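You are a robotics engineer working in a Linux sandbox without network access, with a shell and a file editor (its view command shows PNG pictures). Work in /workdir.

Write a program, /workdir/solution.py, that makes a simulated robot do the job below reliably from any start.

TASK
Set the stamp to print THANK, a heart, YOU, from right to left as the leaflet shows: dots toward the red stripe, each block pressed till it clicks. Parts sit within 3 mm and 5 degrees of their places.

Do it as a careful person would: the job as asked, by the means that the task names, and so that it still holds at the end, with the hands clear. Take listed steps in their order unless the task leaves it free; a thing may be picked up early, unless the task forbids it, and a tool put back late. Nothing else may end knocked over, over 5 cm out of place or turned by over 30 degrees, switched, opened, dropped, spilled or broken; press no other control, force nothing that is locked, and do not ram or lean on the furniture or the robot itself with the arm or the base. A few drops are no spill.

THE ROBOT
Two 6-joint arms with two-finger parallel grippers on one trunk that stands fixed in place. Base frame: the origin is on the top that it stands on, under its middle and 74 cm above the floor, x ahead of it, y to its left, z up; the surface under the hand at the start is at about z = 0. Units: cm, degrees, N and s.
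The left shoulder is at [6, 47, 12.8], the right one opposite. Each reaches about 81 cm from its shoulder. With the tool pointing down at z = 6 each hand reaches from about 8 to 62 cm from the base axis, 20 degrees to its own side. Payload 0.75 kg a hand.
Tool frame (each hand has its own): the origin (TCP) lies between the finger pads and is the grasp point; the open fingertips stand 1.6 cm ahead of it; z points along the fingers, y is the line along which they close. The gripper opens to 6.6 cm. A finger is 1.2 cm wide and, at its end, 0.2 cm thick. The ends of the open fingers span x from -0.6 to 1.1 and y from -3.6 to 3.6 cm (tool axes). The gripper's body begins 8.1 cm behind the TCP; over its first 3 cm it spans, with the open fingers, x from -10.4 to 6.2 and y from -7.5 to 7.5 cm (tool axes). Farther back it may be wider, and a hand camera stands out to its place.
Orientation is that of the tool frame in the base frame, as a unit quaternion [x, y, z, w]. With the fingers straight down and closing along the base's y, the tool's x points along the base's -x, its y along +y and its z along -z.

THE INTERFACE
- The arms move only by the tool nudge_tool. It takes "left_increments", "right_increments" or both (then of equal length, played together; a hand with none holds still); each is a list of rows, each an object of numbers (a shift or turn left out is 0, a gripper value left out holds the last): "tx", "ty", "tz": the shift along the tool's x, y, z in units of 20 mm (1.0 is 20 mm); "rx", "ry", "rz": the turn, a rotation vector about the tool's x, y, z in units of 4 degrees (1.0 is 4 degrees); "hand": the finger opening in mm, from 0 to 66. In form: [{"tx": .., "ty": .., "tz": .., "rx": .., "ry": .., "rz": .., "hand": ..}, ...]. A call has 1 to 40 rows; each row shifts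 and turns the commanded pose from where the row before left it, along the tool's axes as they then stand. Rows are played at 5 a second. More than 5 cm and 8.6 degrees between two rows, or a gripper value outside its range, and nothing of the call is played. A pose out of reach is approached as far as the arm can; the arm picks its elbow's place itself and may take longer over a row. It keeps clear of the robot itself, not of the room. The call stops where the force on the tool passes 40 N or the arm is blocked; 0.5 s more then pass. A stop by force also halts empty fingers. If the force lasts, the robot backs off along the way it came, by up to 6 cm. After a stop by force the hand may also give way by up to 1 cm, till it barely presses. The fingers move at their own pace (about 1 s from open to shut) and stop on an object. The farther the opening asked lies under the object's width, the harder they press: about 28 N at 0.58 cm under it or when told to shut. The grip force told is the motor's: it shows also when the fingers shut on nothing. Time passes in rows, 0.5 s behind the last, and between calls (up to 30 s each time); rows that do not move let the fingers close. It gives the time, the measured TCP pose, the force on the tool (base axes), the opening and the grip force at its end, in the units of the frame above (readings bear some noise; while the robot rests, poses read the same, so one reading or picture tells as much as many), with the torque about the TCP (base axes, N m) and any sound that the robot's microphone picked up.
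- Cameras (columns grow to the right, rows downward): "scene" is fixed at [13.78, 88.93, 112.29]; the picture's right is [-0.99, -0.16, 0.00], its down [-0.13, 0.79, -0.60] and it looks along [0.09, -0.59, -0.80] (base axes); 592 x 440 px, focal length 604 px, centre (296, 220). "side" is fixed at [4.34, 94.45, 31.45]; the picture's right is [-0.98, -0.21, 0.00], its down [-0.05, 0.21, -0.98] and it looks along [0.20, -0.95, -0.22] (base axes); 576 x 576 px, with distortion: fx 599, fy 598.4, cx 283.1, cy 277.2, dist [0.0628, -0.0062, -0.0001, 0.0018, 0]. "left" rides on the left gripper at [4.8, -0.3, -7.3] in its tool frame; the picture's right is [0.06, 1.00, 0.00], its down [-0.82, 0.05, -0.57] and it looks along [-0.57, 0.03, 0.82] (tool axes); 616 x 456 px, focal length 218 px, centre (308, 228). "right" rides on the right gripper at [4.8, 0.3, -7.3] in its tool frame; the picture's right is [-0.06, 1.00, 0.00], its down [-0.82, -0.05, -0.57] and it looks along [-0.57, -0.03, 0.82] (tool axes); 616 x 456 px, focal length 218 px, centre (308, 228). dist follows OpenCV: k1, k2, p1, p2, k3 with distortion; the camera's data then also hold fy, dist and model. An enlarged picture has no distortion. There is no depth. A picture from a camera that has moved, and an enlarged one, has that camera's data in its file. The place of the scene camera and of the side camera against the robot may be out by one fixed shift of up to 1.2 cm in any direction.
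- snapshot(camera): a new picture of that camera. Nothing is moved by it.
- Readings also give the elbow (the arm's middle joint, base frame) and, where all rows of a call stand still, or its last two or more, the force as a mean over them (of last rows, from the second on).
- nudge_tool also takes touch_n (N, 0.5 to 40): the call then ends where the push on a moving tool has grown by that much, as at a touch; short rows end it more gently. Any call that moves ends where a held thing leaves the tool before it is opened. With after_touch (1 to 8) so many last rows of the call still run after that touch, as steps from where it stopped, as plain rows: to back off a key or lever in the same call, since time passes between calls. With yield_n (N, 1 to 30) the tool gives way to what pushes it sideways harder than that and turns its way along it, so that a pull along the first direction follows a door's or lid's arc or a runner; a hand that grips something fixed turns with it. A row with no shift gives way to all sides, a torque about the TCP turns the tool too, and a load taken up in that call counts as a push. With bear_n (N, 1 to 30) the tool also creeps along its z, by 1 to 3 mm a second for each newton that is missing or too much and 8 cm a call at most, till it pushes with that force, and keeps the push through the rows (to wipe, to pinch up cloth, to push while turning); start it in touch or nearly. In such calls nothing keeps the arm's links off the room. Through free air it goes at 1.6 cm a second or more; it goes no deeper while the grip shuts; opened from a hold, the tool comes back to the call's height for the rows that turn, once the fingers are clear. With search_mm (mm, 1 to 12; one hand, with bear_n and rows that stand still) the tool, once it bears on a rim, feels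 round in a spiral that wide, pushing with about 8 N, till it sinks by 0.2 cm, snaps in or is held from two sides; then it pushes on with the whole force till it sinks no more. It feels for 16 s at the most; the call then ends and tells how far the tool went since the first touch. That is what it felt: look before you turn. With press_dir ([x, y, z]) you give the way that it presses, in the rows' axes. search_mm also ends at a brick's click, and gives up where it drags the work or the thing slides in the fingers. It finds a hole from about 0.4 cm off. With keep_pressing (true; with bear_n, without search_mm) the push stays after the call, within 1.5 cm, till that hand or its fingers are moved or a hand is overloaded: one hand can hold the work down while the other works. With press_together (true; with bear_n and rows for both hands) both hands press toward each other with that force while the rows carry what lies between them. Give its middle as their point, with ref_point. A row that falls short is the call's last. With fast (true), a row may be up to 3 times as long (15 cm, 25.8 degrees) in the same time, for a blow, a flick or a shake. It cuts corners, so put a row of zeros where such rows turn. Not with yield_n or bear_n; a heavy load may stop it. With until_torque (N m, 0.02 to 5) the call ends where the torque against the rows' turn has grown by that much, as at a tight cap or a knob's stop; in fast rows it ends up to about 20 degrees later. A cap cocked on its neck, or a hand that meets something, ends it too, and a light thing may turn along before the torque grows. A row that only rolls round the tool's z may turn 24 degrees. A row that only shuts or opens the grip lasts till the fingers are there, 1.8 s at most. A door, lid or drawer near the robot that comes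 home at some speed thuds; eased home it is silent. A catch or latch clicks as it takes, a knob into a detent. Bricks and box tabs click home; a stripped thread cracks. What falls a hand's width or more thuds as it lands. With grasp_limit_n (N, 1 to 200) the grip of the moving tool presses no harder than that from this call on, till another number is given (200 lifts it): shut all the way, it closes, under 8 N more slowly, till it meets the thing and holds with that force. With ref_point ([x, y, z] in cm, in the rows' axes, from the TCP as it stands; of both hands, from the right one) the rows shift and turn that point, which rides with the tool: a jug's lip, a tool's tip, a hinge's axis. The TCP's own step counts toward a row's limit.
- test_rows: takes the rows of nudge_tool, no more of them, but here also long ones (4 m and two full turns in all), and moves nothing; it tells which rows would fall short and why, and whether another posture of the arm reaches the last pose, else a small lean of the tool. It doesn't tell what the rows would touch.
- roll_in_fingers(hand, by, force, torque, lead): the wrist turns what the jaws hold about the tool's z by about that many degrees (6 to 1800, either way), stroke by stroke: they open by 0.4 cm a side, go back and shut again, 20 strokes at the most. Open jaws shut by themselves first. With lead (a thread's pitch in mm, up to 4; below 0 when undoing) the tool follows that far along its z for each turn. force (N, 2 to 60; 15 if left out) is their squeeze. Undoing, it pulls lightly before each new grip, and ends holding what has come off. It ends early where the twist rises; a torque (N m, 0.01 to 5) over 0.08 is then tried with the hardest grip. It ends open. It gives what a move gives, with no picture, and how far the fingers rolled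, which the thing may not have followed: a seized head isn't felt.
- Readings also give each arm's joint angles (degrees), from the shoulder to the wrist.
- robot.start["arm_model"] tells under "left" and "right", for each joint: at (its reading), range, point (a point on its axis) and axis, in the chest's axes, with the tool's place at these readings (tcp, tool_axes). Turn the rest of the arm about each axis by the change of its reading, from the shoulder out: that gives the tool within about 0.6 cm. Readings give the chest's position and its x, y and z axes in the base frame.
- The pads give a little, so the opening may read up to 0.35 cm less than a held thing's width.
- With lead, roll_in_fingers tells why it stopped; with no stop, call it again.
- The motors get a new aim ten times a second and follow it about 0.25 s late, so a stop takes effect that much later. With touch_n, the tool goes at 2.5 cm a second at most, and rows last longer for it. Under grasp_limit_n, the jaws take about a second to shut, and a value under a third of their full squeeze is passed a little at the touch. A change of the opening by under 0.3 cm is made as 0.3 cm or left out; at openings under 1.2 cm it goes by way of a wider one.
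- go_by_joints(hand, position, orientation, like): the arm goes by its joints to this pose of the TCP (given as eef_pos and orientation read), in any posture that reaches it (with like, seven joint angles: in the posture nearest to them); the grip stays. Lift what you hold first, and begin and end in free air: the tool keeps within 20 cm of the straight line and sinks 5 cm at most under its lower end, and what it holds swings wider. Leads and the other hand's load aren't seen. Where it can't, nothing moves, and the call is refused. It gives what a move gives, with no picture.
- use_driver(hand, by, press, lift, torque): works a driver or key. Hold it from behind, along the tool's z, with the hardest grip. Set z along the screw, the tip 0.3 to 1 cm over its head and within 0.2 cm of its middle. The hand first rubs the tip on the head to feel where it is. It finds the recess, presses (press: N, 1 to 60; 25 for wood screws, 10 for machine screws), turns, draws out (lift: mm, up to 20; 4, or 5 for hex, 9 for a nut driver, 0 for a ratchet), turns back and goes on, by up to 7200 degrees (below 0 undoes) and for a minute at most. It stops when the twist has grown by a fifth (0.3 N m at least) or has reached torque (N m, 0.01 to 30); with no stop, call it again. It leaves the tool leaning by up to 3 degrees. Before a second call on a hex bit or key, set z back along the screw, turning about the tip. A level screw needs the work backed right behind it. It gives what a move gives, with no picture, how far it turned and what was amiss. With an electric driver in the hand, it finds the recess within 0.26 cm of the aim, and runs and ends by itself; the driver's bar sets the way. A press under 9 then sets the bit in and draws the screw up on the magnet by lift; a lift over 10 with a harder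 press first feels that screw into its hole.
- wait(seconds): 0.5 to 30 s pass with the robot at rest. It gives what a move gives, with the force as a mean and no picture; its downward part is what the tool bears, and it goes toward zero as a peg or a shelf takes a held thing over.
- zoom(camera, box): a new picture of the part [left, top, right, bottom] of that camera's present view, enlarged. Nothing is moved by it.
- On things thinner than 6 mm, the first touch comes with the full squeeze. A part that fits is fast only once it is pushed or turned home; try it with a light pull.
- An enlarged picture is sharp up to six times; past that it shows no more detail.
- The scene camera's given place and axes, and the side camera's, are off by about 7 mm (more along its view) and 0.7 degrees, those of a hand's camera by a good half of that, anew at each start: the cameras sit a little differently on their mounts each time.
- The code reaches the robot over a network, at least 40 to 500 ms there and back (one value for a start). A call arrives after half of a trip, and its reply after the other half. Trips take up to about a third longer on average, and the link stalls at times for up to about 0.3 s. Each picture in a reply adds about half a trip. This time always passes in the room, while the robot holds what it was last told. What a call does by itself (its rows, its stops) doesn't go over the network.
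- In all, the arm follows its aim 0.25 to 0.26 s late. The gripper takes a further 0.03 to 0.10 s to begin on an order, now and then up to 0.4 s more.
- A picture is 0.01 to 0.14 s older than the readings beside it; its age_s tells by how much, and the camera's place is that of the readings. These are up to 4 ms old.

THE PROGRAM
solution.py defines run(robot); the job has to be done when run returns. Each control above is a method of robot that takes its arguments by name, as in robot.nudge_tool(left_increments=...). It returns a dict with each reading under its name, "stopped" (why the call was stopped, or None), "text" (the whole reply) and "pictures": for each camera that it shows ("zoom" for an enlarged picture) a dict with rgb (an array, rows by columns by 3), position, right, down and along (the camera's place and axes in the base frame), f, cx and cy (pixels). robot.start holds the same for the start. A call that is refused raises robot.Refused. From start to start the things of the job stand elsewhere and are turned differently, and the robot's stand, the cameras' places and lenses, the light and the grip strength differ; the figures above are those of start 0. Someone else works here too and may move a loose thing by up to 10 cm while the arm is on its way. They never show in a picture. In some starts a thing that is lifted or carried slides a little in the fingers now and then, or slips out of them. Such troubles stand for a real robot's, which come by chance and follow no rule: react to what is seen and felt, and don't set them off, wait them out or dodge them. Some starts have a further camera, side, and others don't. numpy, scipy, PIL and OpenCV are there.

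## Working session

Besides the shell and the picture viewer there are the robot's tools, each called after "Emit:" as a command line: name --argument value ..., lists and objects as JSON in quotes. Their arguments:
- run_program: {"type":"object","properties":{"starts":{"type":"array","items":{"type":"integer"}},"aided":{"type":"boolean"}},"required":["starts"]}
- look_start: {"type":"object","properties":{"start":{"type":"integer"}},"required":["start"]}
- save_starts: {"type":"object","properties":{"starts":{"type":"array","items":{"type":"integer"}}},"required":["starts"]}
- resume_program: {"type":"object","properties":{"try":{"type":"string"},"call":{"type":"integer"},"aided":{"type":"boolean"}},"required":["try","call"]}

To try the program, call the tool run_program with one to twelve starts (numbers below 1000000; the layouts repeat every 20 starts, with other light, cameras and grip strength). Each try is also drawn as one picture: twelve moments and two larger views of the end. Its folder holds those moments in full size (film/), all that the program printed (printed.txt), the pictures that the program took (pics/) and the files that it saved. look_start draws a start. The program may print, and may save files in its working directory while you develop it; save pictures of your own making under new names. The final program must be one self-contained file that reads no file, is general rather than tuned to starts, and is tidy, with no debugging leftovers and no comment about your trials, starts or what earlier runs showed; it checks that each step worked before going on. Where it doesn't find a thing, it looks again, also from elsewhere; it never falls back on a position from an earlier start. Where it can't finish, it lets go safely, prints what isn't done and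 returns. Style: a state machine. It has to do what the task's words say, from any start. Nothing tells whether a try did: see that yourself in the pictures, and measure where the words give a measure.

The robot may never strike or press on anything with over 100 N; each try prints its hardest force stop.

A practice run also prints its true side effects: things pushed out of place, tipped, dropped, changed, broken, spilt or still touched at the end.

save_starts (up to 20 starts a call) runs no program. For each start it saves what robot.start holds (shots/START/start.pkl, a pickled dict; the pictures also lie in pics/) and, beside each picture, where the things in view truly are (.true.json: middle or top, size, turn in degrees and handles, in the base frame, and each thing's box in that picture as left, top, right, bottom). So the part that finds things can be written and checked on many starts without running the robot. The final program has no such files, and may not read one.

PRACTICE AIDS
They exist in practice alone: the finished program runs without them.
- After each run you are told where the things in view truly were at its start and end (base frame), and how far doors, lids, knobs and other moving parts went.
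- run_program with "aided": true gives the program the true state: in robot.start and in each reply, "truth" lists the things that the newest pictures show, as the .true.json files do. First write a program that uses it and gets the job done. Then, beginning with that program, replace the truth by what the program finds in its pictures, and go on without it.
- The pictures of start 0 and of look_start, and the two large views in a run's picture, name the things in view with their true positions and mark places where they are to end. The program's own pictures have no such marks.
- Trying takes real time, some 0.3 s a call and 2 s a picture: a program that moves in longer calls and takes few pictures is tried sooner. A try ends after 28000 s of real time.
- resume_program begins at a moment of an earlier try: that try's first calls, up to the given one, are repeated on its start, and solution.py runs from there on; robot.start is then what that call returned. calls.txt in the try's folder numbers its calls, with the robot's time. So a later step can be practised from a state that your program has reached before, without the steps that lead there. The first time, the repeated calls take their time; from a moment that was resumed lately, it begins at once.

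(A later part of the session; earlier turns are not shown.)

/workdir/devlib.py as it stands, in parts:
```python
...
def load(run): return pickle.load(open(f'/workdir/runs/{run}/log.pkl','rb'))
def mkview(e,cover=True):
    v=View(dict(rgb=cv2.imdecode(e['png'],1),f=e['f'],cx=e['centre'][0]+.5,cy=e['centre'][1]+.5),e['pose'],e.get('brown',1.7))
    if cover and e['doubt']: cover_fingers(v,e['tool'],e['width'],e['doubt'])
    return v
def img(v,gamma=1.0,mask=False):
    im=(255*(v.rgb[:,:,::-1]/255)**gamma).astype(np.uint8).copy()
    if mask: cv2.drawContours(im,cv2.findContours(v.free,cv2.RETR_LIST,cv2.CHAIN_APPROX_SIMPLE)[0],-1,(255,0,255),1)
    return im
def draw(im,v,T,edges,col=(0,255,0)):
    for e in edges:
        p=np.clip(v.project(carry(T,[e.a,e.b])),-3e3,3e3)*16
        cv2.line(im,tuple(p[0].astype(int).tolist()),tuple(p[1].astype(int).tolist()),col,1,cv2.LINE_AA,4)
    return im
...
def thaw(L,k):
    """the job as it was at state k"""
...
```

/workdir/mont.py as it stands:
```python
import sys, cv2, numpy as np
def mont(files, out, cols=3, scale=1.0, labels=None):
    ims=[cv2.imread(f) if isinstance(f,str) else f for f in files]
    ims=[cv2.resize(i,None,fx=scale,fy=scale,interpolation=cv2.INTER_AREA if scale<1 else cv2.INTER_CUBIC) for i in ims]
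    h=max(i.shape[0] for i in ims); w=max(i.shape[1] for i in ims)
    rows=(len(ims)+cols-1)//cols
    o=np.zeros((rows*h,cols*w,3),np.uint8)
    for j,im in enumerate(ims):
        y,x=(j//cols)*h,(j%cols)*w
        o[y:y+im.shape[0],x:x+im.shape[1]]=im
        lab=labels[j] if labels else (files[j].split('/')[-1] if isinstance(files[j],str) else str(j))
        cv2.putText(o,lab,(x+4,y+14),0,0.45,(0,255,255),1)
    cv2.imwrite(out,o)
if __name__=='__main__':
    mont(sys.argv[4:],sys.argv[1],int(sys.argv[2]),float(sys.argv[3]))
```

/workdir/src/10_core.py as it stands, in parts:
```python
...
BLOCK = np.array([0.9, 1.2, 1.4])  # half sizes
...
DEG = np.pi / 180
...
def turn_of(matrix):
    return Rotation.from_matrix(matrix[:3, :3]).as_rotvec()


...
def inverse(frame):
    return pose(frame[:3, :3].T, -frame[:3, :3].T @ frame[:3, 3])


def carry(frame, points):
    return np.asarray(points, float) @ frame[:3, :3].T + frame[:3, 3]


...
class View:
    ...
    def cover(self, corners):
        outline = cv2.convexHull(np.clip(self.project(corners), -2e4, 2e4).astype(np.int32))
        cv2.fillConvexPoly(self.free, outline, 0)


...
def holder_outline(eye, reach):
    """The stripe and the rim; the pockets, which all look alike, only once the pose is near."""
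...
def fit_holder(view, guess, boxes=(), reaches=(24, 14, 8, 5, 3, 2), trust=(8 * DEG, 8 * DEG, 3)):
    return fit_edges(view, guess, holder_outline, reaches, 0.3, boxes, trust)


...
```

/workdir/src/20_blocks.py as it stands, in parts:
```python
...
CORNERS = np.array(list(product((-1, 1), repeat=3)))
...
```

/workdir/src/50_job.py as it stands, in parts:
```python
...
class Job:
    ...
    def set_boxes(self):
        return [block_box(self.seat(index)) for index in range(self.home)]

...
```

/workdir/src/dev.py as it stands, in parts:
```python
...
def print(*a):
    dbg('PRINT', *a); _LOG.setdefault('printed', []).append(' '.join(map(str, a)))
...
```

```bash
cd /workdir; for s in 0 1 2 4 5 6 7 8 9 10 11 12; do echo "--- $s"; grep -E 'SETBACK|MISS|<|REFUSED|Trace' runs/012_start$s/dev.txt | grep -v "heard: snap" | sed -E 's/^\[[^]]*\] *//; s/\[.*//' | cut -c1-130 | sort | uniq -c; done; cat src/10_core.py
```

```text
--- 0
      3 < test_rows None 
      1 MISS 
     14 SETBACK check_holder the holder isn't where it was
--- 1
     14 < test_rows None 
      2 MISS 
     10 SETBACK check_holder the holder isn't where it was
      1 SETBACK pick the right hand met something
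      3 SETBACK survey the holder isn't in sight
--- 2
      1 MISS 
--- 4
    324 < nudge_tool None 
      1 < nudge_tool stopped in row 1 (right hand): the force on the tool passed its limit at 44 N (the readings are from after the stop);
      2 < test_rows None 
      1 MISS 
     11 SETBACK check_holder the holder isn't where it was
      1 SETBACK pick the left hand met something
      2 SETBACK pick the right hand met something
--- 5
     10 SETBACK check_holder the holder isn't where it was
      1 SETBACK pick the left hand met something
      1 SETBACK survey the holder isn't in sight
--- 6
      5 MISS 
     17 SETBACK check_holder the holder isn't where it was
--- 7
      1 MISS 
      1 SETBACK put_down the right hand met something
--- 8
      1 < nudge_tool None 
      2 < test_rows None 
     11 SETBACK check_holder the holder isn't where it was
      4 SETBACK pick the right hand met something
--- 9
      1 SETBACK pick the right hand met something
--- 10
      2 MISS 
--- 11
      2 MISS 
      9 SETBACK check_holder the holder isn't where it was
      4 SETBACK pick the left hand met something
      1 SETBACK survey the holder isn't in sight
--- 12
      1 < test_rows None 
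      1 MISS 
     11 SETBACK check_holder the holder isn't where it was
      5 SETBACK pick the left hand met something
"""Sets the type of a stamp: THANK, a heart, YOU, from right to left, dots toward the red stripe.

The arms are calibrated against their own fingers and the holder. Each block is then found and
read with the hand cameras, stood up if it lies, lined up with its pocket by sight and pressed
home. Lengths are in cm, angles in radians, and poses are 4 x 4 matrices in the base frame.
"""
from collections import namedtuple
from itertools import combinations, islice, product

import cv2
import numpy as np
from scipy.optimize import least_squares
from scipy.spatial.transform import Rotation

MESSAGE = ("T", "H", "A", "N", "K", "heart", "Y", "O", "U")

# A block's axes: x across its thin side, y from the dot to the letter's head, z out of the letter.
BLOCK = np.array([0.9, 1.2, 1.4])  # half sizes
RELIEF = 0.2
# The holder's axes lie in its top: x toward the first pocket, y away from the stripe, z up.
HOLDER = np.array([11.2, 3.0, 1.1])
POCKET = np.array([0.94, 1.24])
POCKET_DEPTH = 1.0
PITCH = 2.2
BOARD_TOP = 0.8
HOLDER_TOP = BOARD_TOP + 2 * HOLDER[2]

DEG = np.pi / 180
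X, Y, Z = np.eye(3)


# ---------------------------------------------------------------- geometry

def turn(vector):
    return cv2.Rodrigues(np.array(vector, float))[0]


def turn_of(matrix):
    return Rotation.from_matrix(matrix[:3, :3]).as_rotvec()


def pose(axes=np.eye(3), at=(0, 0, 0)):
    result = np.eye(4)
    result[:3, :3], result[:3, 3] = axes, at
    return result


def shift(x=0.0, y=0.0, z=0.0):
    return pose(at=(x, y, z))


def inverse(frame):
    return pose(frame[:3, :3].T, -frame[:3, :3].T @ frame[:3, 3])


def carry(frame, points):
    return np.asarray(points, float) @ frame[:3, :3].T + frame[:3, 3]


def norm(vectors):
    return np.linalg.norm(vectors, axis=-1)


def unit(vectors):
    return vectors / (norm(vectors)[..., None] + 1e-12)


def wrap(angle):
    return (angle + np.pi) % (2 * np.pi) - np.pi


def heading(angle):
    return np.array([np.cos(angle), np.sin(angle), 0.0])


def gap(a, b):
    """The distance and the angle between two poses."""
    return norm(a[:3, 3] - b[:3, 3]), norm(turn_of(a[:3, :3].T @ b[:3, :3]))


def box_distance(points, frame, half):
    beyond = np.abs((points - frame[:3, 3]) @ frame[:3, :3]) - half
    return norm(np.maximum(beyond, 0)) + np.minimum(beyond.max(-1), 0)


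def rod_distance(points, a, b, radius):
    a, b = np.asarray(a, float), np.asarray(b, float)
    share = np.clip((points - a) @ (b - a) / ((b - a) @ (b - a)), 0, 1)
    return norm(points - a - share[..., None] * (b - a)) - radius


def box_hides(eye, points, frame, half):
    """Whether the box lies between the eye and each of the points."""
    start = (eye - frame[:3, 3]) @ frame[:3, :3]
    rays = (points - eye) @ frame[:3, :3] + 1e-9
    low, high = (-half - start) / rays, (half - start) / rays
    enters, leaves = np.minimum(low, high).max(-1), np.maximum(low, high).min(-1)
    return (enters < leaves) & (enters < 1) & (leaves > 0)


# ---------------------------------------------------------------- pictures and edge fitting

def blurred(image, sigma):
    return cv2.GaussianBlur(image.astype(np.float32), (0, 0), sigma)


def camera_pose(picture):
    u, _, vt = np.linalg.svd(np.column_stack([picture["right"], picture["down"], picture["along"]]))
    return pose(u @ vt, picture["position"])


class View:
    """A picture, the pose of its camera, and a mask of what the hand's own fingers leave free."""

    def __init__(self, picture, frame, brown=1.7):
        self.rgb = picture["rgb"].astype(np.float32)
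        self.pose = frame
        self.brown = brown  # the holder's red over its green, to this camera
        self.f = picture["f"]
        self.centre = np.array([picture["cx"], picture["cy"]]) - 0.5
        self.size = np.array(self.rgb.shape[1::-1])
        self.free = np.ones(self.rgb.shape[:2], np.uint8)

    @property
    def eye(self):
        return self.pose[:3, 3]

    def project(self, points):
        local = (np.asarray(points, float) - self.eye) @ self.pose[:3, :3]
        return self.centre + self.f * local[..., :2] / np.maximum(local[..., 2:], 1e-3)

    def on_plane(self, pixels, height):
        flat = (np.asarray(pixels, float) - self.centre) / self.f
        rays = flat @ self.pose[:3, :2].T + self.pose[:3, 2]
        return self.eye + rays * (height - self.eye[2]) / np.minimum(rays[..., 2:], -1e-3)

    def sample(self, pixels, image=None):
        image = self.rgb if image is None else image
        where = pixels.reshape(len(pixels), -1, 2).astype(np.float32)
        values = cv2.remap(image, where, None, cv2.INTER_LINEAR, borderMode=cv2.BORDER_REPLICATE)
        return values.reshape(pixels.shape[:-1] + image.shape[2:])

    def shows(self, pixels, margin=2):
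        inside = ((pixels >= margin) & (pixels <= self.size - 1 - margin)).all(-1)
        index = np.clip(pixels, 0, self.size - 1).astype(int)
        return inside & (self.free[index[..., 1], index[..., 0]] > 0)

    def cover(self, corners):
        outline = cv2.convexHull(np.clip(self.project(corners), -2e4, 2e4).astype(np.int32))
        cv2.fillConvexPoly(self.free, outline, 0)


# An edge runs from a to b. Crossing it toward `out`, the colour changes as `tint` says.
Edge = namedtuple("Edge", "a b out tint")
Fit = namedtuple("Fit", "pose share count weight")
ANY_CHANGE, LESS_RED, BLUER, DARKER, BRIGHTER = (0, 0, 0), (-1, 1, 0), (-1, 0, 1), (-0.5, -0.3, -0.2), (0.2, 0.3, 0.5)


def edge_points(edges, spacing):
    a, b, out, tint = (np.array(column, float) for column in zip(*edges))
    counts = np.maximum(4, norm(b - a) / spacing).astype(int)
    which = np.repeat(np.arange(len(edges)), counts)
    share = np.concatenate([(np.arange(n) + 0.5) / n for n in counts])[:, None]
    return a[which] + share * (b - a)[which], unit(b - a)[which], out[which], tint[which]


def find_edges(view, pixels, normals, tints, reach):
    """Where the colour changes most as expected along each normal, and whether it does at all."""
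    steps = np.arange(-reach - 1, reach + 1.01, 0.5)
    lines = pixels[:, None] + steps[:, None] * normals[:, None]
    sideways = 1.5 * normals[:, None, ::-1] * (1, -1)
    profile = sum(view.sample(lines + k * sideways) for k in (-1, 0, 1)) / 3
    level = (profile[:, 4:] + profile[:, :-4]) / 2 if reach >= 8 else profile.mean(1, keepdims=True)
    change = (profile[:, 4:] - profile[:, :-4]) / (level + 10)
    strength = np.where(tints.any(1)[:, None], (change * tints[:, None]).sum(2), 2 * norm(change))
    best = strength.argmax(1)
    inner = np.clip(best, 1, strength.shape[1] - 2)
    before, peak, after = (strength[np.arange(len(best)), inner + k] for k in (-1, 0, 1))
    offsets = steps[2:-2][inner] + 0.25 * (before - after) / np.minimum(before - 2 * peak + after, -1e-6)
    return pixels + offsets[:, None] * normals, (best == inner) & (peak > 0.12)


def fit_edges(view, frame, outline, reaches, spacing, boxes=(), trust=(np.inf,) * 3):
    """Moves a thing's pose till its edges lie on those in the picture.

    outline(eye, reach) lists the edges to use, boxes may hide some of them, and trust tells how
    far the given pose may be out (tilt, turn about the upright, distance).
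    """
    guess, pull = frame, np.repeat(1 / np.square(trust), (2, 1, 3))
    fit = Fit(frame, 0.0, 0, np.zeros((6, 6)))
    for reach in reaches:
        points, along, out, tints = edge_points(outline(carry(inverse(frame), view.eye), reach), spacing)
        placed = carry(frame, points)
        pixels = view.project(placed)
        seen = view.shows(pixels)
        for box in boxes:
            seen &= ~box_hides(view.eye, placed, *box)
        if seen.sum() < 12:
            return Fit(frame, 0.0, 0, fit.weight)
        points, pixels = points[seen], pixels[seen]
        normals = unit(view.project(carry(frame, points + 0.01 * along[seen])) - pixels)[:, ::-1] * (1, -1)
        outward = view.project(carry(frame, points + 0.01 * out[seen])) - pixels
        normals *= np.where((outward * normals).sum(1) < 0, -1, 1)[:, None]
        found, good = find_edges(view, pixels, normals, tints[seen], reach)
        good &= view.shows(found)
        points, found, normals = points[good], found[good], normals[good]
        for step in range(6):
            placed = carry(frame, points)
            local = (placed - view.eye) @ view.pose[:3, :3]
            errors = ((view.project(placed) - found) * normals).sum(1)
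            slopes = np.column_stack([normals, -(normals * local[:, :2]).sum(1) / local[:, 2]])
            slopes = view.f / local[:, 2:] * slopes @ view.pose[:3, :3].T
            slopes = np.hstack([np.cross(placed - frame[:3, 3], slopes), slopes])
            scale = max(0.7, reach / (2 + step))
            weights = 1 / (1 + (errors / scale) ** 2) ** 2 / (3 * scale) ** 2
            weight = slopes.T @ (slopes * weights[:, None])
            strayed = np.r_[turn_of(frame @ inverse(guess)), frame[:3, 3] - guess[:3, 3]]
            move = -np.linalg.solve(weight + np.diag(pull + np.repeat([30, 0.1], 3)),
                                    slopes.T @ (weights * errors) + pull * strayed)
            frame = pose(turn(move[:3]) @ frame[:3, :3], frame[:3, 3] + move[3:])
        count = int((np.abs(errors) < 1.2).sum())
        fit = Fit(frame, count / seen.sum(), count, weight)
    return fit


# ---------------------------------------------------------------- the fingers, as a hand camera sees them

FINGERTIP = 1.55


def finger_section(width, side, back, grow=0.0):
    """The corners of a finger's cross section, so far back from its tip, in the tool's axes."""
    xs = (0.855 + 0.21 * back + grow, -0.155 - 0.352 * back - grow)
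    ys = (width / 2 + 0.1 * back - grow, width / 2 + 0.16 + 0.422 * back + grow)
    return np.array([(x, side * y, FINGERTIP - back + grow) for x, y in product(xs, ys)])


def finger_outline(width):
    edges = []
    for side in (-1, 1):
        tip, root = finger_section(width, side, 0), finger_section(width, side, 2.5)
        edges += [Edge(tip[0], tip[2], -side * Y, BRIGHTER), Edge(tip[2], root[2], -side * Y, BRIGHTER),
                  Edge(tip[1], root[1], Z, BRIGHTER)]
    return lambda eye, reach: edges


def cover_fingers(view, tool, width, grow):
    for side in (-1, 1):
        blade = [finger_section(width, side, back, grow) for back in (0, 6.3)]
        root = [(x, side * (width / 2 + y), z) for x, y, z in product((-2.2, 2.4), (0.4, 3.6), (-3.4, -6))]
        view.cover(carry(tool, np.vstack(blade)))
        view.cover(carry(tool, root))


# ---------------------------------------------------------------- the holder

def pocket_pose(holder, index):
    """The middle of a pocket's mouth."""
    return holder @ shift(x=(len(MESSAGE) // 2 - index) * PITCH)


def holder_box(holder):
    return holder @ shift(z=-HOLDER[2]), HOLDER


def holder_outline(eye, reach):
    """The stripe and the rim; the pockets, which all look alike, only once the pose is near."""
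    length, width, _ = HOLDER
    edges = []
    for side in (-1, 1):
        y, x = -2.2 + 0.3 * side, 10.47 * side
        edges += [Edge((-10.4, y, 0.04), (10.4, y, 0.04), side * Y, LESS_RED),
                  Edge((x, -2.5, 0.04), (x, -1.9, 0.04), side * X, LESS_RED)]
        if side * eye[1] < width:
            edges.append(Edge((-length, side * width, 0), (length, side * width, 0), side * Y, BLUER))
        if side * eye[0] < length:
            edges.append(Edge((side * length, -width, 0), (side * length, width, 0), side * X, BLUER))
        if reach < 8:
            for index in range(len(MESSAGE)):
                middle = pocket_pose(np.eye(4), index)[0, 3]
                x, y = middle + side * POCKET[0], side * POCKET[1]
                edges += [Edge((x, -1.1, 0), (x, 1.1, 0), -side * X, DARKER),
                          Edge((middle - 0.8, y, 0), (middle + 0.8, y, 0), -side * Y, DARKER)]
    return edges


def fit_holder(view, guess, boxes=(), reaches=(24, 14, 8, 5, 3, 2), trust=(8 * DEG, 8 * DEG, 3)):
    return fit_edges(view, guess, holder_outline, reaches, 0.3, boxes, trust)


def find_holder(view, boxes=()):
    """The holder, found by its red stripe, or None."""
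    red, green, blue = np.moveaxis(blurred(view.rgb, 0.7) + 6, 2, 0)
    mask = (red > 2 * green) & (blue > 0.7 * green) & (red > 45) & (view.free > 0)
    count, labels = cv2.connectedComponents(mask.astype(np.uint8))
    fits = []
    for label in range(1, count):
        pixels = np.argwhere(labels == label)[:, ::-1]
        if len(pixels) < 30:
            continue
        points = view.on_plane(pixels, HOLDER_TOP)[:, :2]
        along = np.linalg.eigh(np.cov(points.T))[1][:, 1]
        spread = (points - points.mean(0)) @ along
        if not 16 < np.ptp(spread) < 27:
            continue
        middle = points.mean(0) + along * (spread.max() + spread.min()) / 2
        for yaw in np.arctan2(along[1], along[0]) + np.array([0, np.pi]):
            guess = pose(turn(yaw * Z), (*middle, HOLDER_TOP)) @ shift(y=2.2)
            fits += [fit_holder(view, guess @ shift(x=slide), boxes, (12, 8, 5, 3, 2)) for slide in (0, -1, 1)]
    fits = [fit for fit in fits if fit.share > 0.65 and fit.count > 200]
    return max(fits, key=lambda fit: fit.count, default=None)


def brownness(view, holder):
    pixels = view.project(carry(holder, [(x, y, 0) for x, y in product(range(-10, 11), (-1.6, 1.7, 2.2, 2.6))]))
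    red, green, _ = (view.sample(pixels, blurred(view.rgb, 0.7)) + 3)[view.shows(pixels)].T
    return np.median(red / green)


def level(frame, height):
    """The pose laid flat at this height."""
    return pose(turn(np.arctan2(frame[1, 0], frame[0, 0]) * Z), (*frame[:2, 3], height))
```

```bash
cd /workdir; cat lg.sh; cat show.py; cat devlib.py; grep -n -B3 -A1 "SETBACK check_holder" runs/012_start0/dev.txt | head -30; grep -h "SETBACK check_holder" -B3 runs/012_start12/dev.txt | head -8;  grep -h "holder " runs/012_start2/dev.txt | cut -c1-140
```

```text
#!/bin/bash
# lg.sh run from to
grep -v -E '^\[[0-9]+ [0-9]+s\]        ?(step|press|tamp|held fit)' runs/$1/dev.txt | sed -n "${2:-1},${3:-\$}p" | sed -E 's/ +/ /g' | cut -c1-${W:-170}
"""show.py run cols scale n n n..."""
from devlib import *
L=load(sys.argv[1]); ns=[int(a) for a in sys.argv[4:]] or range(len(L['views']))
mont([img(mkview(L['views'][n]),.8,mask=True) for n in ns],'v/a.jpg',int(sys.argv[2]),float(sys.argv[3]),[f"{L['views'][n]['n']} {L['views'][n]['by']}" for n in ns])
import pickle, glob, numpy as np, cv2, sys
sys.path.insert(0,'/workdir')
from mont import mont
for _f in sorted(glob.glob('/workdir/src/[0-9]*.py')): exec(compile(open(_f).read(),_f,'exec'))
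np.set_printoptions(precision=2,suppress=True,linewidth=200)
def dbg(*a): pass
def load(run): return pickle.load(open(f'/workdir/runs/{run}/log.pkl','rb'))
def mkview(e,cover=True):
    v=View(dict(rgb=cv2.imdecode(e['png'],1),f=e['f'],cx=e['centre'][0]+.5,cy=e['centre'][1]+.5),e['pose'],e.get('brown',1.7))
    if cover and e['doubt']: cover_fingers(v,e['tool'],e['width'],e['doubt'])
    return v
def img(v,gamma=1.0,mask=False):
    im=(255*(v.rgb[:,:,::-1]/255)**gamma).astype(np.uint8).copy()
    if mask: cv2.drawContours(im,cv2.findContours(v.free,cv2.RETR_LIST,cv2.CHAIN_APPROX_SIMPLE)[0],-1,(255,0,255),1)
    return im
def draw(im,v,T,edges,col=(0,255,0)):
    for e in edges:
        p=np.clip(v.project(carry(T,[e.a,e.b])),-3e3,3e3)*16
        cv2.line(im,tuple(p[0].astype(int).tolist()),tuple(p[1].astype(int).tolist()),col,1,cv2.LINE_AA,4)
    return im
def load005(s):
    """run 005 with the poses put right"""
    L=load(f'005_start{s}'); H,S=pickle.load(open('/workdir/cal005.pkl','rb'))[s]; M=shift(.35,0,.1)
    off={}
    for side in SHOULDERS:
        def err(p):
            rows=[p/(5*DEG)]
            for sd,m,seen,cov,mount,n in S:
                if sd!=side: continue
                pr=inverse(tool_pose(side,m+p)@M@mount)@H
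                rows.append(np.linalg.cholesky(np.linalg.inv(cov+np.diag(np.repeat([.15*DEG,.05],3)**2))).T@np.r_[turn_of(pr@inverse(seen)),pr[:3,3]-seen[:3,3]])
            return np.concatenate(rows)
        off[side]=least_squares(err,np.zeros(6),loss='soft_l1').x
    for e in L['views']:
        e['tool']=tool_pose(e['side'],e['motors']+off[e['side']]); e['pose']=e['tool']@M@e['mount']
    L['holder']=H; L['board']=(H@shift(0,8.5,-2.6),np.array([36,16.5,.4]))
    return L
def drawblock(im,v,T,col=(0,255,0)): return draw(im,v,T,block_outline(carry(inverse(T),v.eye),2),col)
def floor_of(board): return lambda p: BOARD_TOP*(np.abs(carry(inverse(board[0]),p)[...,:2])<board[1][:2]).all(-1)
def crop(im,v,c,h=140):
    p=np.clip(v.project(c).astype(int),h,v.size-h); return im[p[1]-h:p[1]+h,p[0]-h:p[0]+h]
def thaw(L,k):
    """the job as it was at state k"""
    s=pickle.loads(L['states'][k][2]); job=Job.__new__(Job); job.__dict__.update(s['d']); job.arms=[]; job.blocks=[]
    for d in s['arms']: a=Arm.__new__(Arm); a.__dict__.update(d); job.arms.append(a)
    for d in s['blocks']: b=Block(None); b.__dict__.update(d); job.blocks.append(b)
    job.arm=None if s['arm'] is None else job.arms[s['arm']]; job.block=None if s['block'] is None else job.blocks[s['block']]
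    job.grasp=s['grasp'] and Grasp(job.arms[s['grasp'][0]],*s['grasp'][1:])
    return job
498-[725 1211s]       held fit 0.86 152 1.16
499-[725 1211s]    held 194 [ 0.26 -0.    1.86] moved [0.01 0.02 0.02] [-0.14  0.06 -0.2 ]
500-[725 1211s] == 165 check_holder
501:[729 1222s] SETBACK check_holder the holder isn't where it was
502-[729 1222s] == 166 recover
--
514-[789 1352s]       held fit 0.8 140 1.07
515-[789 1352s]    held 212 [0.09 0.   1.83] moved [-0.   -0.13  0.09] [-0.   -0.09 -0.2 ]
516-[789 1352s] == 176 check_holder
517:[792 1359s] SETBACK check_holder the holder isn't where it was
518-[792 1359s] == 177 recover
--
535-[855 1498s]       held fit 0.78 138 1.06
536-[855 1498s]    held 231 [0.23 0.01 1.85] moved [0.01 0.01 0.04] [-0.33 -0.03 -0.18]
537-[855 1498s] == 191 check_holder
538:[858 1505s] SETBACK check_holder the holder isn't where it was
539-[858 1505s] == 192 recover
--
601-[989 1755s]       held fit 0.81 143 1.09
602-[989 1755s]    held 265 [0.3  0.   1.74] moved [ 0.01 -0.04  0.02] [-0.22 -0.16  0.01]
603-[989 1755s] == 216 check_holder
604:[992 1759s] SETBACK check_holder the holder isn't where it was
605-[992 1759s] == 217 recover
--
630-[1067 1921s]       held fit 0.79 139 1.06
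631-[1067 1921s]    held 288 [ 0.1  -0.    1.98] moved [-0.01  0.08  0.15] [-0.02 -0.68 -0.24]
632-[1067 1921s] == 235 check_holder
633:[1070 1928s] SETBACK check_holder the holder isn't where it was
634-[1070 1928s] == 236 recover
--
[801 1155s]       held fit 0.77 135 1.03
[801 1155s]    held 216 [ 0.23 -0.    2.01] moved [ 0.03 -0.04  0.09] [ 0.55 -0.93  0.27]
[801 1155s] == 188 check_holder
[804 1160s] SETBACK check_holder the holder isn't where it was
--
[879 1295s]       held fit 0.74 131 1.01
[879 1295s]    held 239 [0.19 0.   1.87] moved [-0.   -0.05  0.04] [ 0.16 -0.13 -0.06]
[879 1295s] == 203 check_holder
[235 387s]    holder 74 [23.33  3.39  2.98] [ -0.26   0.11 -89.5 ] 1.0 436
[238 391s]    holder 75 [23.28  3.41  3.05] [ -0.14   0.23 -89.52] 0.97 340
[247 399s]    holder 77 [23.24  3.44  3.02] [ -0.08   0.26 -89.54] 0.98 357
[277 431s]    holder 83 [23.34  3.46  2.95] [ -0.36   0.11 -89.51] 0.98 391
[280 435s]    holder 84 [23.29  3.52  3.01] [ -0.27   0.18 -89.52] 1.0 330
[289 443s]    holder 86 [23.28  3.5   3.01] [ -0.14   0.27 -89.52] 0.97 342
[344 518s]    holder 99 [23.32  3.6   2.98] [ -1.28   1.21 -89.43] 0.95 294
[347 522s]    holder 100 [23.26  3.52  2.98] [ -1.31   1.18 -89.54] 0.96 215
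[356 530s]    holder 102 [23.25  3.56  2.96] [ -1.38   1.11 -89.5 ] 0.97 190
[407 594s]    holder 115 [23.35  3.55  2.96] [ -1.25   1.12 -89.25] 0.97 257
[410 597s]    holder 116 [23.28  3.48  2.97] [ -1.34   1.03 -89.5 ] 0.96 230
[419 605s]    holder 118 [23.33  3.52  2.98] [ -1.4    0.96 -89.5 ] 0.95 203
[469 674s]    holder 131 [23.37  3.5   2.97] [ -1.28   1.21 -89.22] 0.96 244
[472 677s]    holder 132 [23.35  3.48  2.99] [ -1.38   1.11 -89.49] 0.96 255
[481 685s]    holder 134 [23.34  3.48  2.98] [ -1.48   0.99 -89.5 ] 0.97 231
[512 718s]    holder 140 [23.39  3.57  3.  ] [ -1.74   1.47 -89.11] 0.95 245
[515 721s]    holder 141 [23.37  3.52  2.99] [ -1.77   1.42 -89.36] 0.96 278
[524 729s]    holder 143 [23.38  3.52  2.96] [ -1.81   1.35 -89.42] 0.96 242
[537 740s]    holder 146 [23.39  3.52  2.99] [ -1.8    1.32 -89.43] 0.98 272
[546 747s]    holder 148 [23.4   3.55  2.97] [ -1.78   1.28 -89.43] 0.98 246
[603 822s]    holder 161 [23.44  3.5   3.  ] [ -1.84   1.61 -89.09] 0.96 224
[606 825s]    holder 162 [23.46  3.49  2.98] [ -1.88   1.5  -89.45] 0.97 289
[615 833s]    holder 164 [23.45  3.47  2.98] [ -1.92   1.37 -89.44] 0.97 257
[667 908s]    holder 177 [23.41  3.47  2.96] [ -0.99   1.08 -89.54] 0.94 161
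[670 912s]    holder 178 [23.49  3.45  3.03] [ -1.21   0.9  -89.47] 0.98 232
[679 919s]    holder 180 [23.45  3.46  3.02] [ -1.37   0.74 -89.5 ] 0.97 221
[766 1051s]    holder 202 [23.49  3.46  2.97] [ -3.     2.51 -89.31] 0.94 155
[769 1054s]    holder 203 [23.52  3.42  3.01] [ -2.93   2.51 -89.48] 0.98 218
[778 1062s]    holder 205 [23.53  3.4   3.02] [ -2.88   2.47 -89.5 ] 0.97 195
```

```bash
cd /workdir; cat > t11.py <<'E'
from devlib import *
ims=[];lab=[]
for run,n in (('012_start0',195),('012_start12',217),('012_start2',202),('012_start2',203)):
    L=load(run); e=L['views'][n]; job=thaw(L,e['state']); v=mkview(e)
    if e['held'] is not None: v.cover(carry(e['tool']@e['held'],CORNERS*(BLOCK+.3)))
    fit=fit_holder(v,job.holder,job.set_boxes()); print(run,n,e['by'],fit.share,fit.count,turn_of(fit.pose)/DEG)
    im=img(v,.8,True); draw(im,v,fit.pose,holder_outline(carry(inverse(fit.pose),v.eye),2)); ims.append(im); lab.append(f'{run} {n}')
mont(ims,'v/a.jpg',2,1.3,lab)
E
python3 t11.py
```

```text
012_start0 195 sight_holder 0.7323943661971831 156 [ -0.26   0.19 -89.07]
012_start12 217 sight_holder 0.7802197802197802 142 [ -1.11   0.86 -89.13]
012_start2 202 sight_holder 0.9281437125748503 155 [ -2.73   2.37 -89.35]
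012_start2 203 sight_holder 0.995475113122172 220 [ -0.98   0.17 -89.47]
```

View /workdir/v/a.jpg

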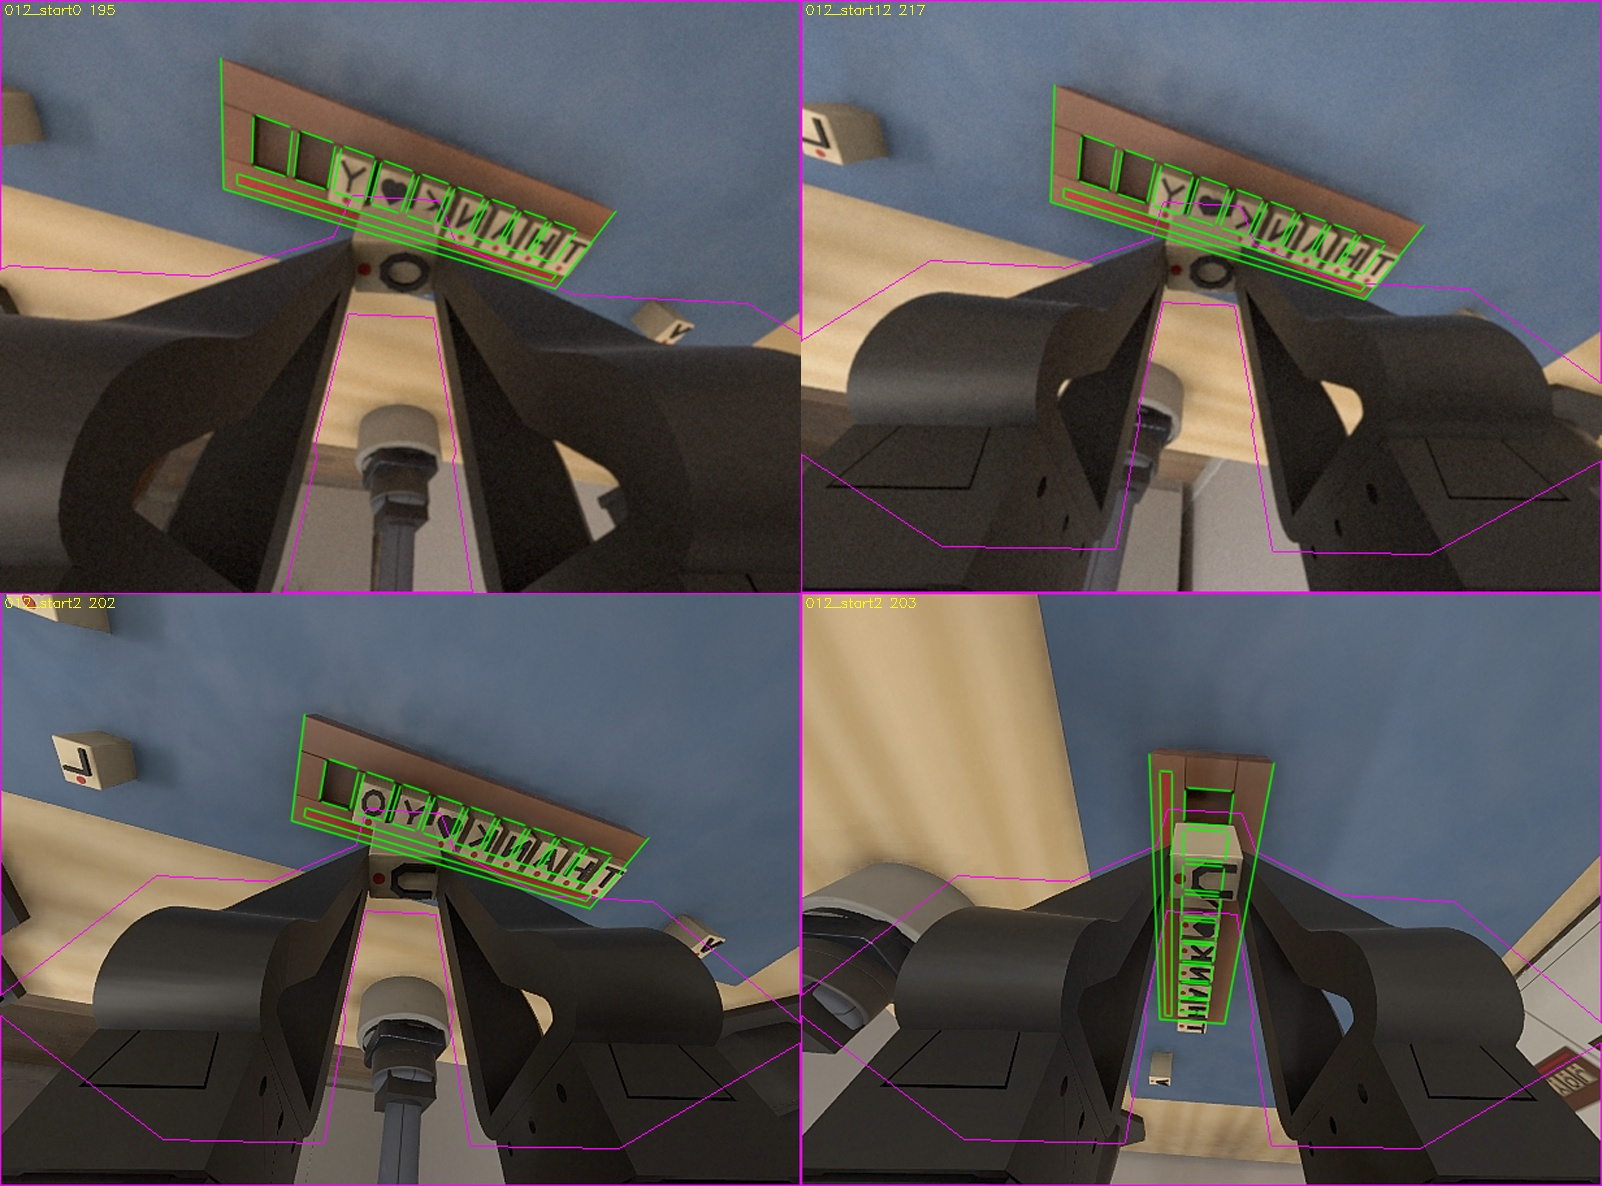

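```bash
cd /workdir; for s in 1 4 5 7 8 9 11 12; do echo "--- $s"; grep -B3 "met something" runs/012_start$s/dev.txt | grep -v "^--" | sed -E 's/ +/ /g' | cut -c1-150 | grep -E "pick |SETBACK" ; done; grep "< nudge" runs/012_start4/dev.txt | grep -v "heard: snap" | cut -c1-400 | sed -n '1,4p;$p'; grep "< nudge" runs/012_start8/dev.txt | grep -v "heard: snap" | cut -c1-400; cat calls.py
```

```text
--- 1
[231 416s] pick H right lean 45 2.4 3.1 4.17 goal [30.63 -9.84 2.2 ]
[238 429s] SETBACK pick the right hand met something
--- 4
[455 763s] pick K left lean 0 2.4 4.4 1.87 goal None
[465 785s] SETBACK pick the left hand met something
[803 1339s] pick U right lean 38 2.4 4.4 2.68 goal [26.04 -0.85 2.2 ]
[810 1352s] SETBACK pick the right hand met something
[815 1359s] pick U right lean 38 2.4 4.4 2.69 goal [26.04 -0.85 2.2 ]
[822 1371s] SETBACK pick the right hand met something
--- 5
[756 1207s] pick U left lean 0 2.4 4.4 2.27 goal None
[766 1225s] SETBACK pick the left hand met something
--- 7
[447 632s] SETBACK put_down the right hand met something
--- 8
[448 747s] pick N right lean 0 2.4 4.4 2.93 goal None
[457 767s] SETBACK pick the right hand met something
[464 781s] pick N right lean 0 2.4 4.4 2.93 goal None
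[473 797s] SETBACK pick the right hand met something
[480 812s] pick N right lean 0 2.4 4.4 3.15 goal None
[489 828s] SETBACK pick the right hand met something
[496 842s] pick N right lean 0 2.4 4.4 3.15 goal None
[505 858s] SETBACK pick the right hand met something
--- 9
[340 566s] pick A right lean 0 2.4 4.4 2.42 goal None
[349 584s] SETBACK pick the right hand met something
--- 11
[721 1008s] pick O left lean 0 2.4 4.4 2.26 goal None
[731 1026s] SETBACK pick the left hand met something
[738 1038s] pick O left lean 0 2.4 4.4 2.21 goal None
[747 1052s] SETBACK pick the left hand met something
[754 1065s] pick O left lean 0 2.4 4.4 2.19 goal None
[763 1079s] SETBACK pick the left hand met something
[770 1092s] pick O left lean 0 2.4 4.4 2.23 goal None
[779 1106s] SETBACK pick the left hand met something
--- 12
[604 858s] pick Y left lean 0 2.4 4.4 1.87 goal None
[613 873s] SETBACK pick the left hand met something
[620 886s] pick Y left lean 0 2.4 4.4 1.87 goal None
[629 900s] SETBACK pick the left hand met something
[636 913s] pick Y left lean 0 2.4 4.4 1.85 goal None
[645 927s] SETBACK pick the left hand met something
[652 940s] pick Y left lean 0 2.4 4.4 1.87 goal None
[661 955s] SETBACK pick the left hand met something
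[668 968s] pick Y left lean 0 2.4 4.4 1.87 goal None
[677 982s] SETBACK pick the left hand met something
[823 1372s]   < nudge_tool stopped in row 1 (right hand): the force on the tool passed its limit at 44 N (the readings are from after the stop); the commanded pose is now the measured one ['stops so far: 1, the hardest at 44 N', 'stopped in row 1 (right hand): the force on the tool passed its limit at 44 N (the readings are from after the stop); the commanded pose is now the measured one']
[824 1374s]   < nudge_tool None ['stops so far: 1, the hardest at 44 N']
[826 1379s]   < nudge_tool None ['stops so far: 1, the hardest at 44 N']
[829 1386s]   < nudge_tool None ['stops so far: 1, the hardest at 44 N']
[1582 3005s]   < nudge_tool None ['stops so far: 1, the hardest at 44 N']
[446 746s]   < nudge_tool None ["left hand out of reach, approached as far as the arm can: row 3 (row 3: the arm would meet the robot's body; short by 0.7 cm and 0.0 degrees)"]
from devlib import *
import sys
L=load(sys.argv[1])
for i in range(int(sys.argv[2]),int(sys.argv[3])+1):
    n,k,r=L['calls'][i]
    if n in('zoom','snapshot','test_rows'): print(i+1,n); continue
    side=[s for s in SHOULDERS if s+'_increments' in k][0]; rows=k[side+'_increments']
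    tot=np.sum([[w.get(x,0) for x in ('tx','ty','tz','rx','ry','rz')] for w in rows],0)*[2,2,2,4,4,4]
    print(i+1,side[0],len(rows),tot,r[side+'_eef_pos'],r[side+'_contact_force'],np.delete(r[side+'_joint angles'],2),r[side+'_gripper_width'],r['stopped'] or '')
```

```bash
cd /workdir; grep -n "SET " runs/012_start9/dev.txt; ./lg.sh 012_start9 | awk '/SET A/{f=1} f' | head -70
```

```text
118:[252 434s] SET T
168:[316 533s] SET H
227:[400 656s] SET A
[400 656s] SET A
[400 656s] == 88 pick
[400 656s] pick N right lean 18 2.4 4.4 1.14 goal [ 35.82 -17.52 1.7 ]
[403 661s] view 113 N [13.63 1.58 0.95] [-0.98 0.22 -0. ] tilt 0 None
[404 661s] replan False 0.38 18.1 True
[404 661s] == 91 pick
[404 661s] pick N left lean 0 2.4 4.4 0.93 goal [17.69 8.39 1.7 ]
[409 676s] view 115 N [13.43 1.51 0.95] [-0.97 0.23 -0. ] tilt 0 None
[412 678s] near (array([-0.01, 0.01, 0. ]), 0)
[414 682s] at [-0.01 0.03 0.17] gripped 2.3
[415 684s] == 92 carry_on
[416 684s] held 118 [0.2 0.01 1.22] moved [-0.01 0.04 -0.01] [-0.53 1.42 -0.59]
[416 684s] == 93 put_down
[420 688s] held 120 [0.22 0. 1.21] moved [ 0.02 -0.01 -0.01] [ 0.49 -3.07 0.34]
[423 693s] down [ 0.12 -0.04 0.05] [0.9 1.1 4.3]
[427 698s] view 121 N [17.84 8.36 1.71] [-0.27 0.96 -0. ] tilt 0 None
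[427 698s] == 96 pick
[427 698s] pick N left lean 0 2.4 4.4 0.67 goal [17.69 8.39 1.7 ]
[430 701s] view 122 N [17.82 8.36 1.7 ] [-0.27 0.96 -0. ] tilt 0 None
[433 703s] near (array([-0.02, 0. , 0.02]), 0)
[435 707s] at [0.03 0.09 0.02] gripped 2.3
[436 709s] == 97 carry_on
[437 709s] held 125 [0.15 0. 1.37] moved [-0.01 0.09 -0.01] [-0.01 -1.72 0.63]
[437 709s] == 98 put_down
[441 711s] held 127 [0.15 0. 1.37] moved [-0. -0. 0.] [ 0.08 -0.02 0.01]
[443 715s] down [ 0.11 -0.03 0.05] [ 0.6 -1.5 4.4]
[447 720s] view 128 N [17.84 8.37 1.72] [-0.28 0.96 -0. ] tilt 0 None
[447 720s] == 101 pick
[447 720s] pick N left lean 0 2.4 4.4 0.66 goal [17.69 8.39 1.7 ]
[450 723s] view 129 N [17.82 8.39 1.7 ] [-0.28 0.96 -0. ] tilt 0 None
[453 726s] near (array([ 0.01, -0.02, 0.02]), 0)
[455 729s] at [ 0.04 -0.01 0.05] gripped 2.3
[456 731s] == 102 carry_on
[457 731s] held 132 [ 0.17 -0. 1.37] moved [ 0.01 -0. 0.02] [ 0.67 -1.68 -0.44]
[457 731s] == 103 put_down
[461 733s] held 134 [ 0.18 -0. 1.37] moved [ 0. -0. -0.] [-0.11 0.06 -0. ]
[465 740s] down [ 0.13 -0.07 0.06] [ 3.4 -8.4 0.9]
[469 744s] view 135 N [17.86 8.36 1.71] [-0.27 0.96 -0. ] tilt 0 None
[469 744s] == 106 pick
[469 744s] pick N left lean 0 2.4 4.4 0.67 goal [17.69 8.39 1.7 ]
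[472 747s] view 136 N [17.86 8.36 1.72] [-0.27 0.96 -0. ] tilt 0 None
[475 750s] near (array([-0.01, -0.01, -0.01]), 0)
[477 753s] at [-0.03 0.13 0.03] gripped 2.3
[478 755s] == 107 carry_on
[479 755s] held 139 [ 0.23 -0. 1.34] moved [-0.01 0.14 -0.03] [ 0.36 -1.79 0.35]
[479 755s] == 108 put_down
[483 757s] held 141 [ 0.23 -0. 1.34] moved [0. 0. 0.] [-0.06 0.03 -0.01]
[485 761s] down [-0.03 0.02 0.06] [-1.9 3.9 5.5]
[489 766s] view 142 N [17.72 8.42 1.71] [-0.26 0.97 -0. ] tilt 0 None
[489 766s] == 111 pick
[489 766s] pick N left lean 0 2.4 4.4 0.67 goal [17.69 8.39 1.7 ]
[492 769s] view 143 N [17.71 8.42 1.71] [-0.26 0.97 -0. ] tilt 0 None
[495 771s] near (array([-0.01, -0. , 0.03]), 0)
[497 775s] at [ 0.02 0. -0.01] gripped 2.3
[498 777s] == 112 carry_on
[499 777s] held 146 [0.2 0. 1.44] moved [ 0.01 -0. 0.03] [ 0.34 -1.86 -0.24]
[499 777s] == 113 put_down
[503 779s] held 148 [0.2 0. 1.44] moved [ 0. 0. -0.] [-0.14 0.08 -0.05]
[505 783s] down [0.05 0. 0.04] [-0.2 -3. 7.2]
[509 788s] view 149 N [17.77 8.42 1.69] [-0.27 0.96 -0. ] tilt 0 None
[509 788s] == 116 pick
[509 788s] pick N left lean 0 2.4 4.4 0.67 goal [17.69 8.39 1.7 ]
[512 790s] view 150 N [17.77 8.41 1.69] [-0.27 0.96 -0. ] tilt 0 None
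[515 793s] near (array([ 0. , -0.01, 0.02]), 0)
[517 797s] at [-0.04 -0.05 -0. ] gripped 2.3
[518 798s] == 117 carry_on
[519 798s] held 153 [ 0.28 -0. 1.4 ] moved [ 0.04 -0.05 -0. ] [ 0.47 -1.75 0.18]
[519 798s] == 118 put_down
[523 800s] held 155 [ 0.28 -0. 1.4 ] moved [ 0. 0. -0.] [-0.08 0.09 -0.04]
[525 805s] down [ 0.05 -0.02 0.06] [ 0.5 -0.8 5. ]
```

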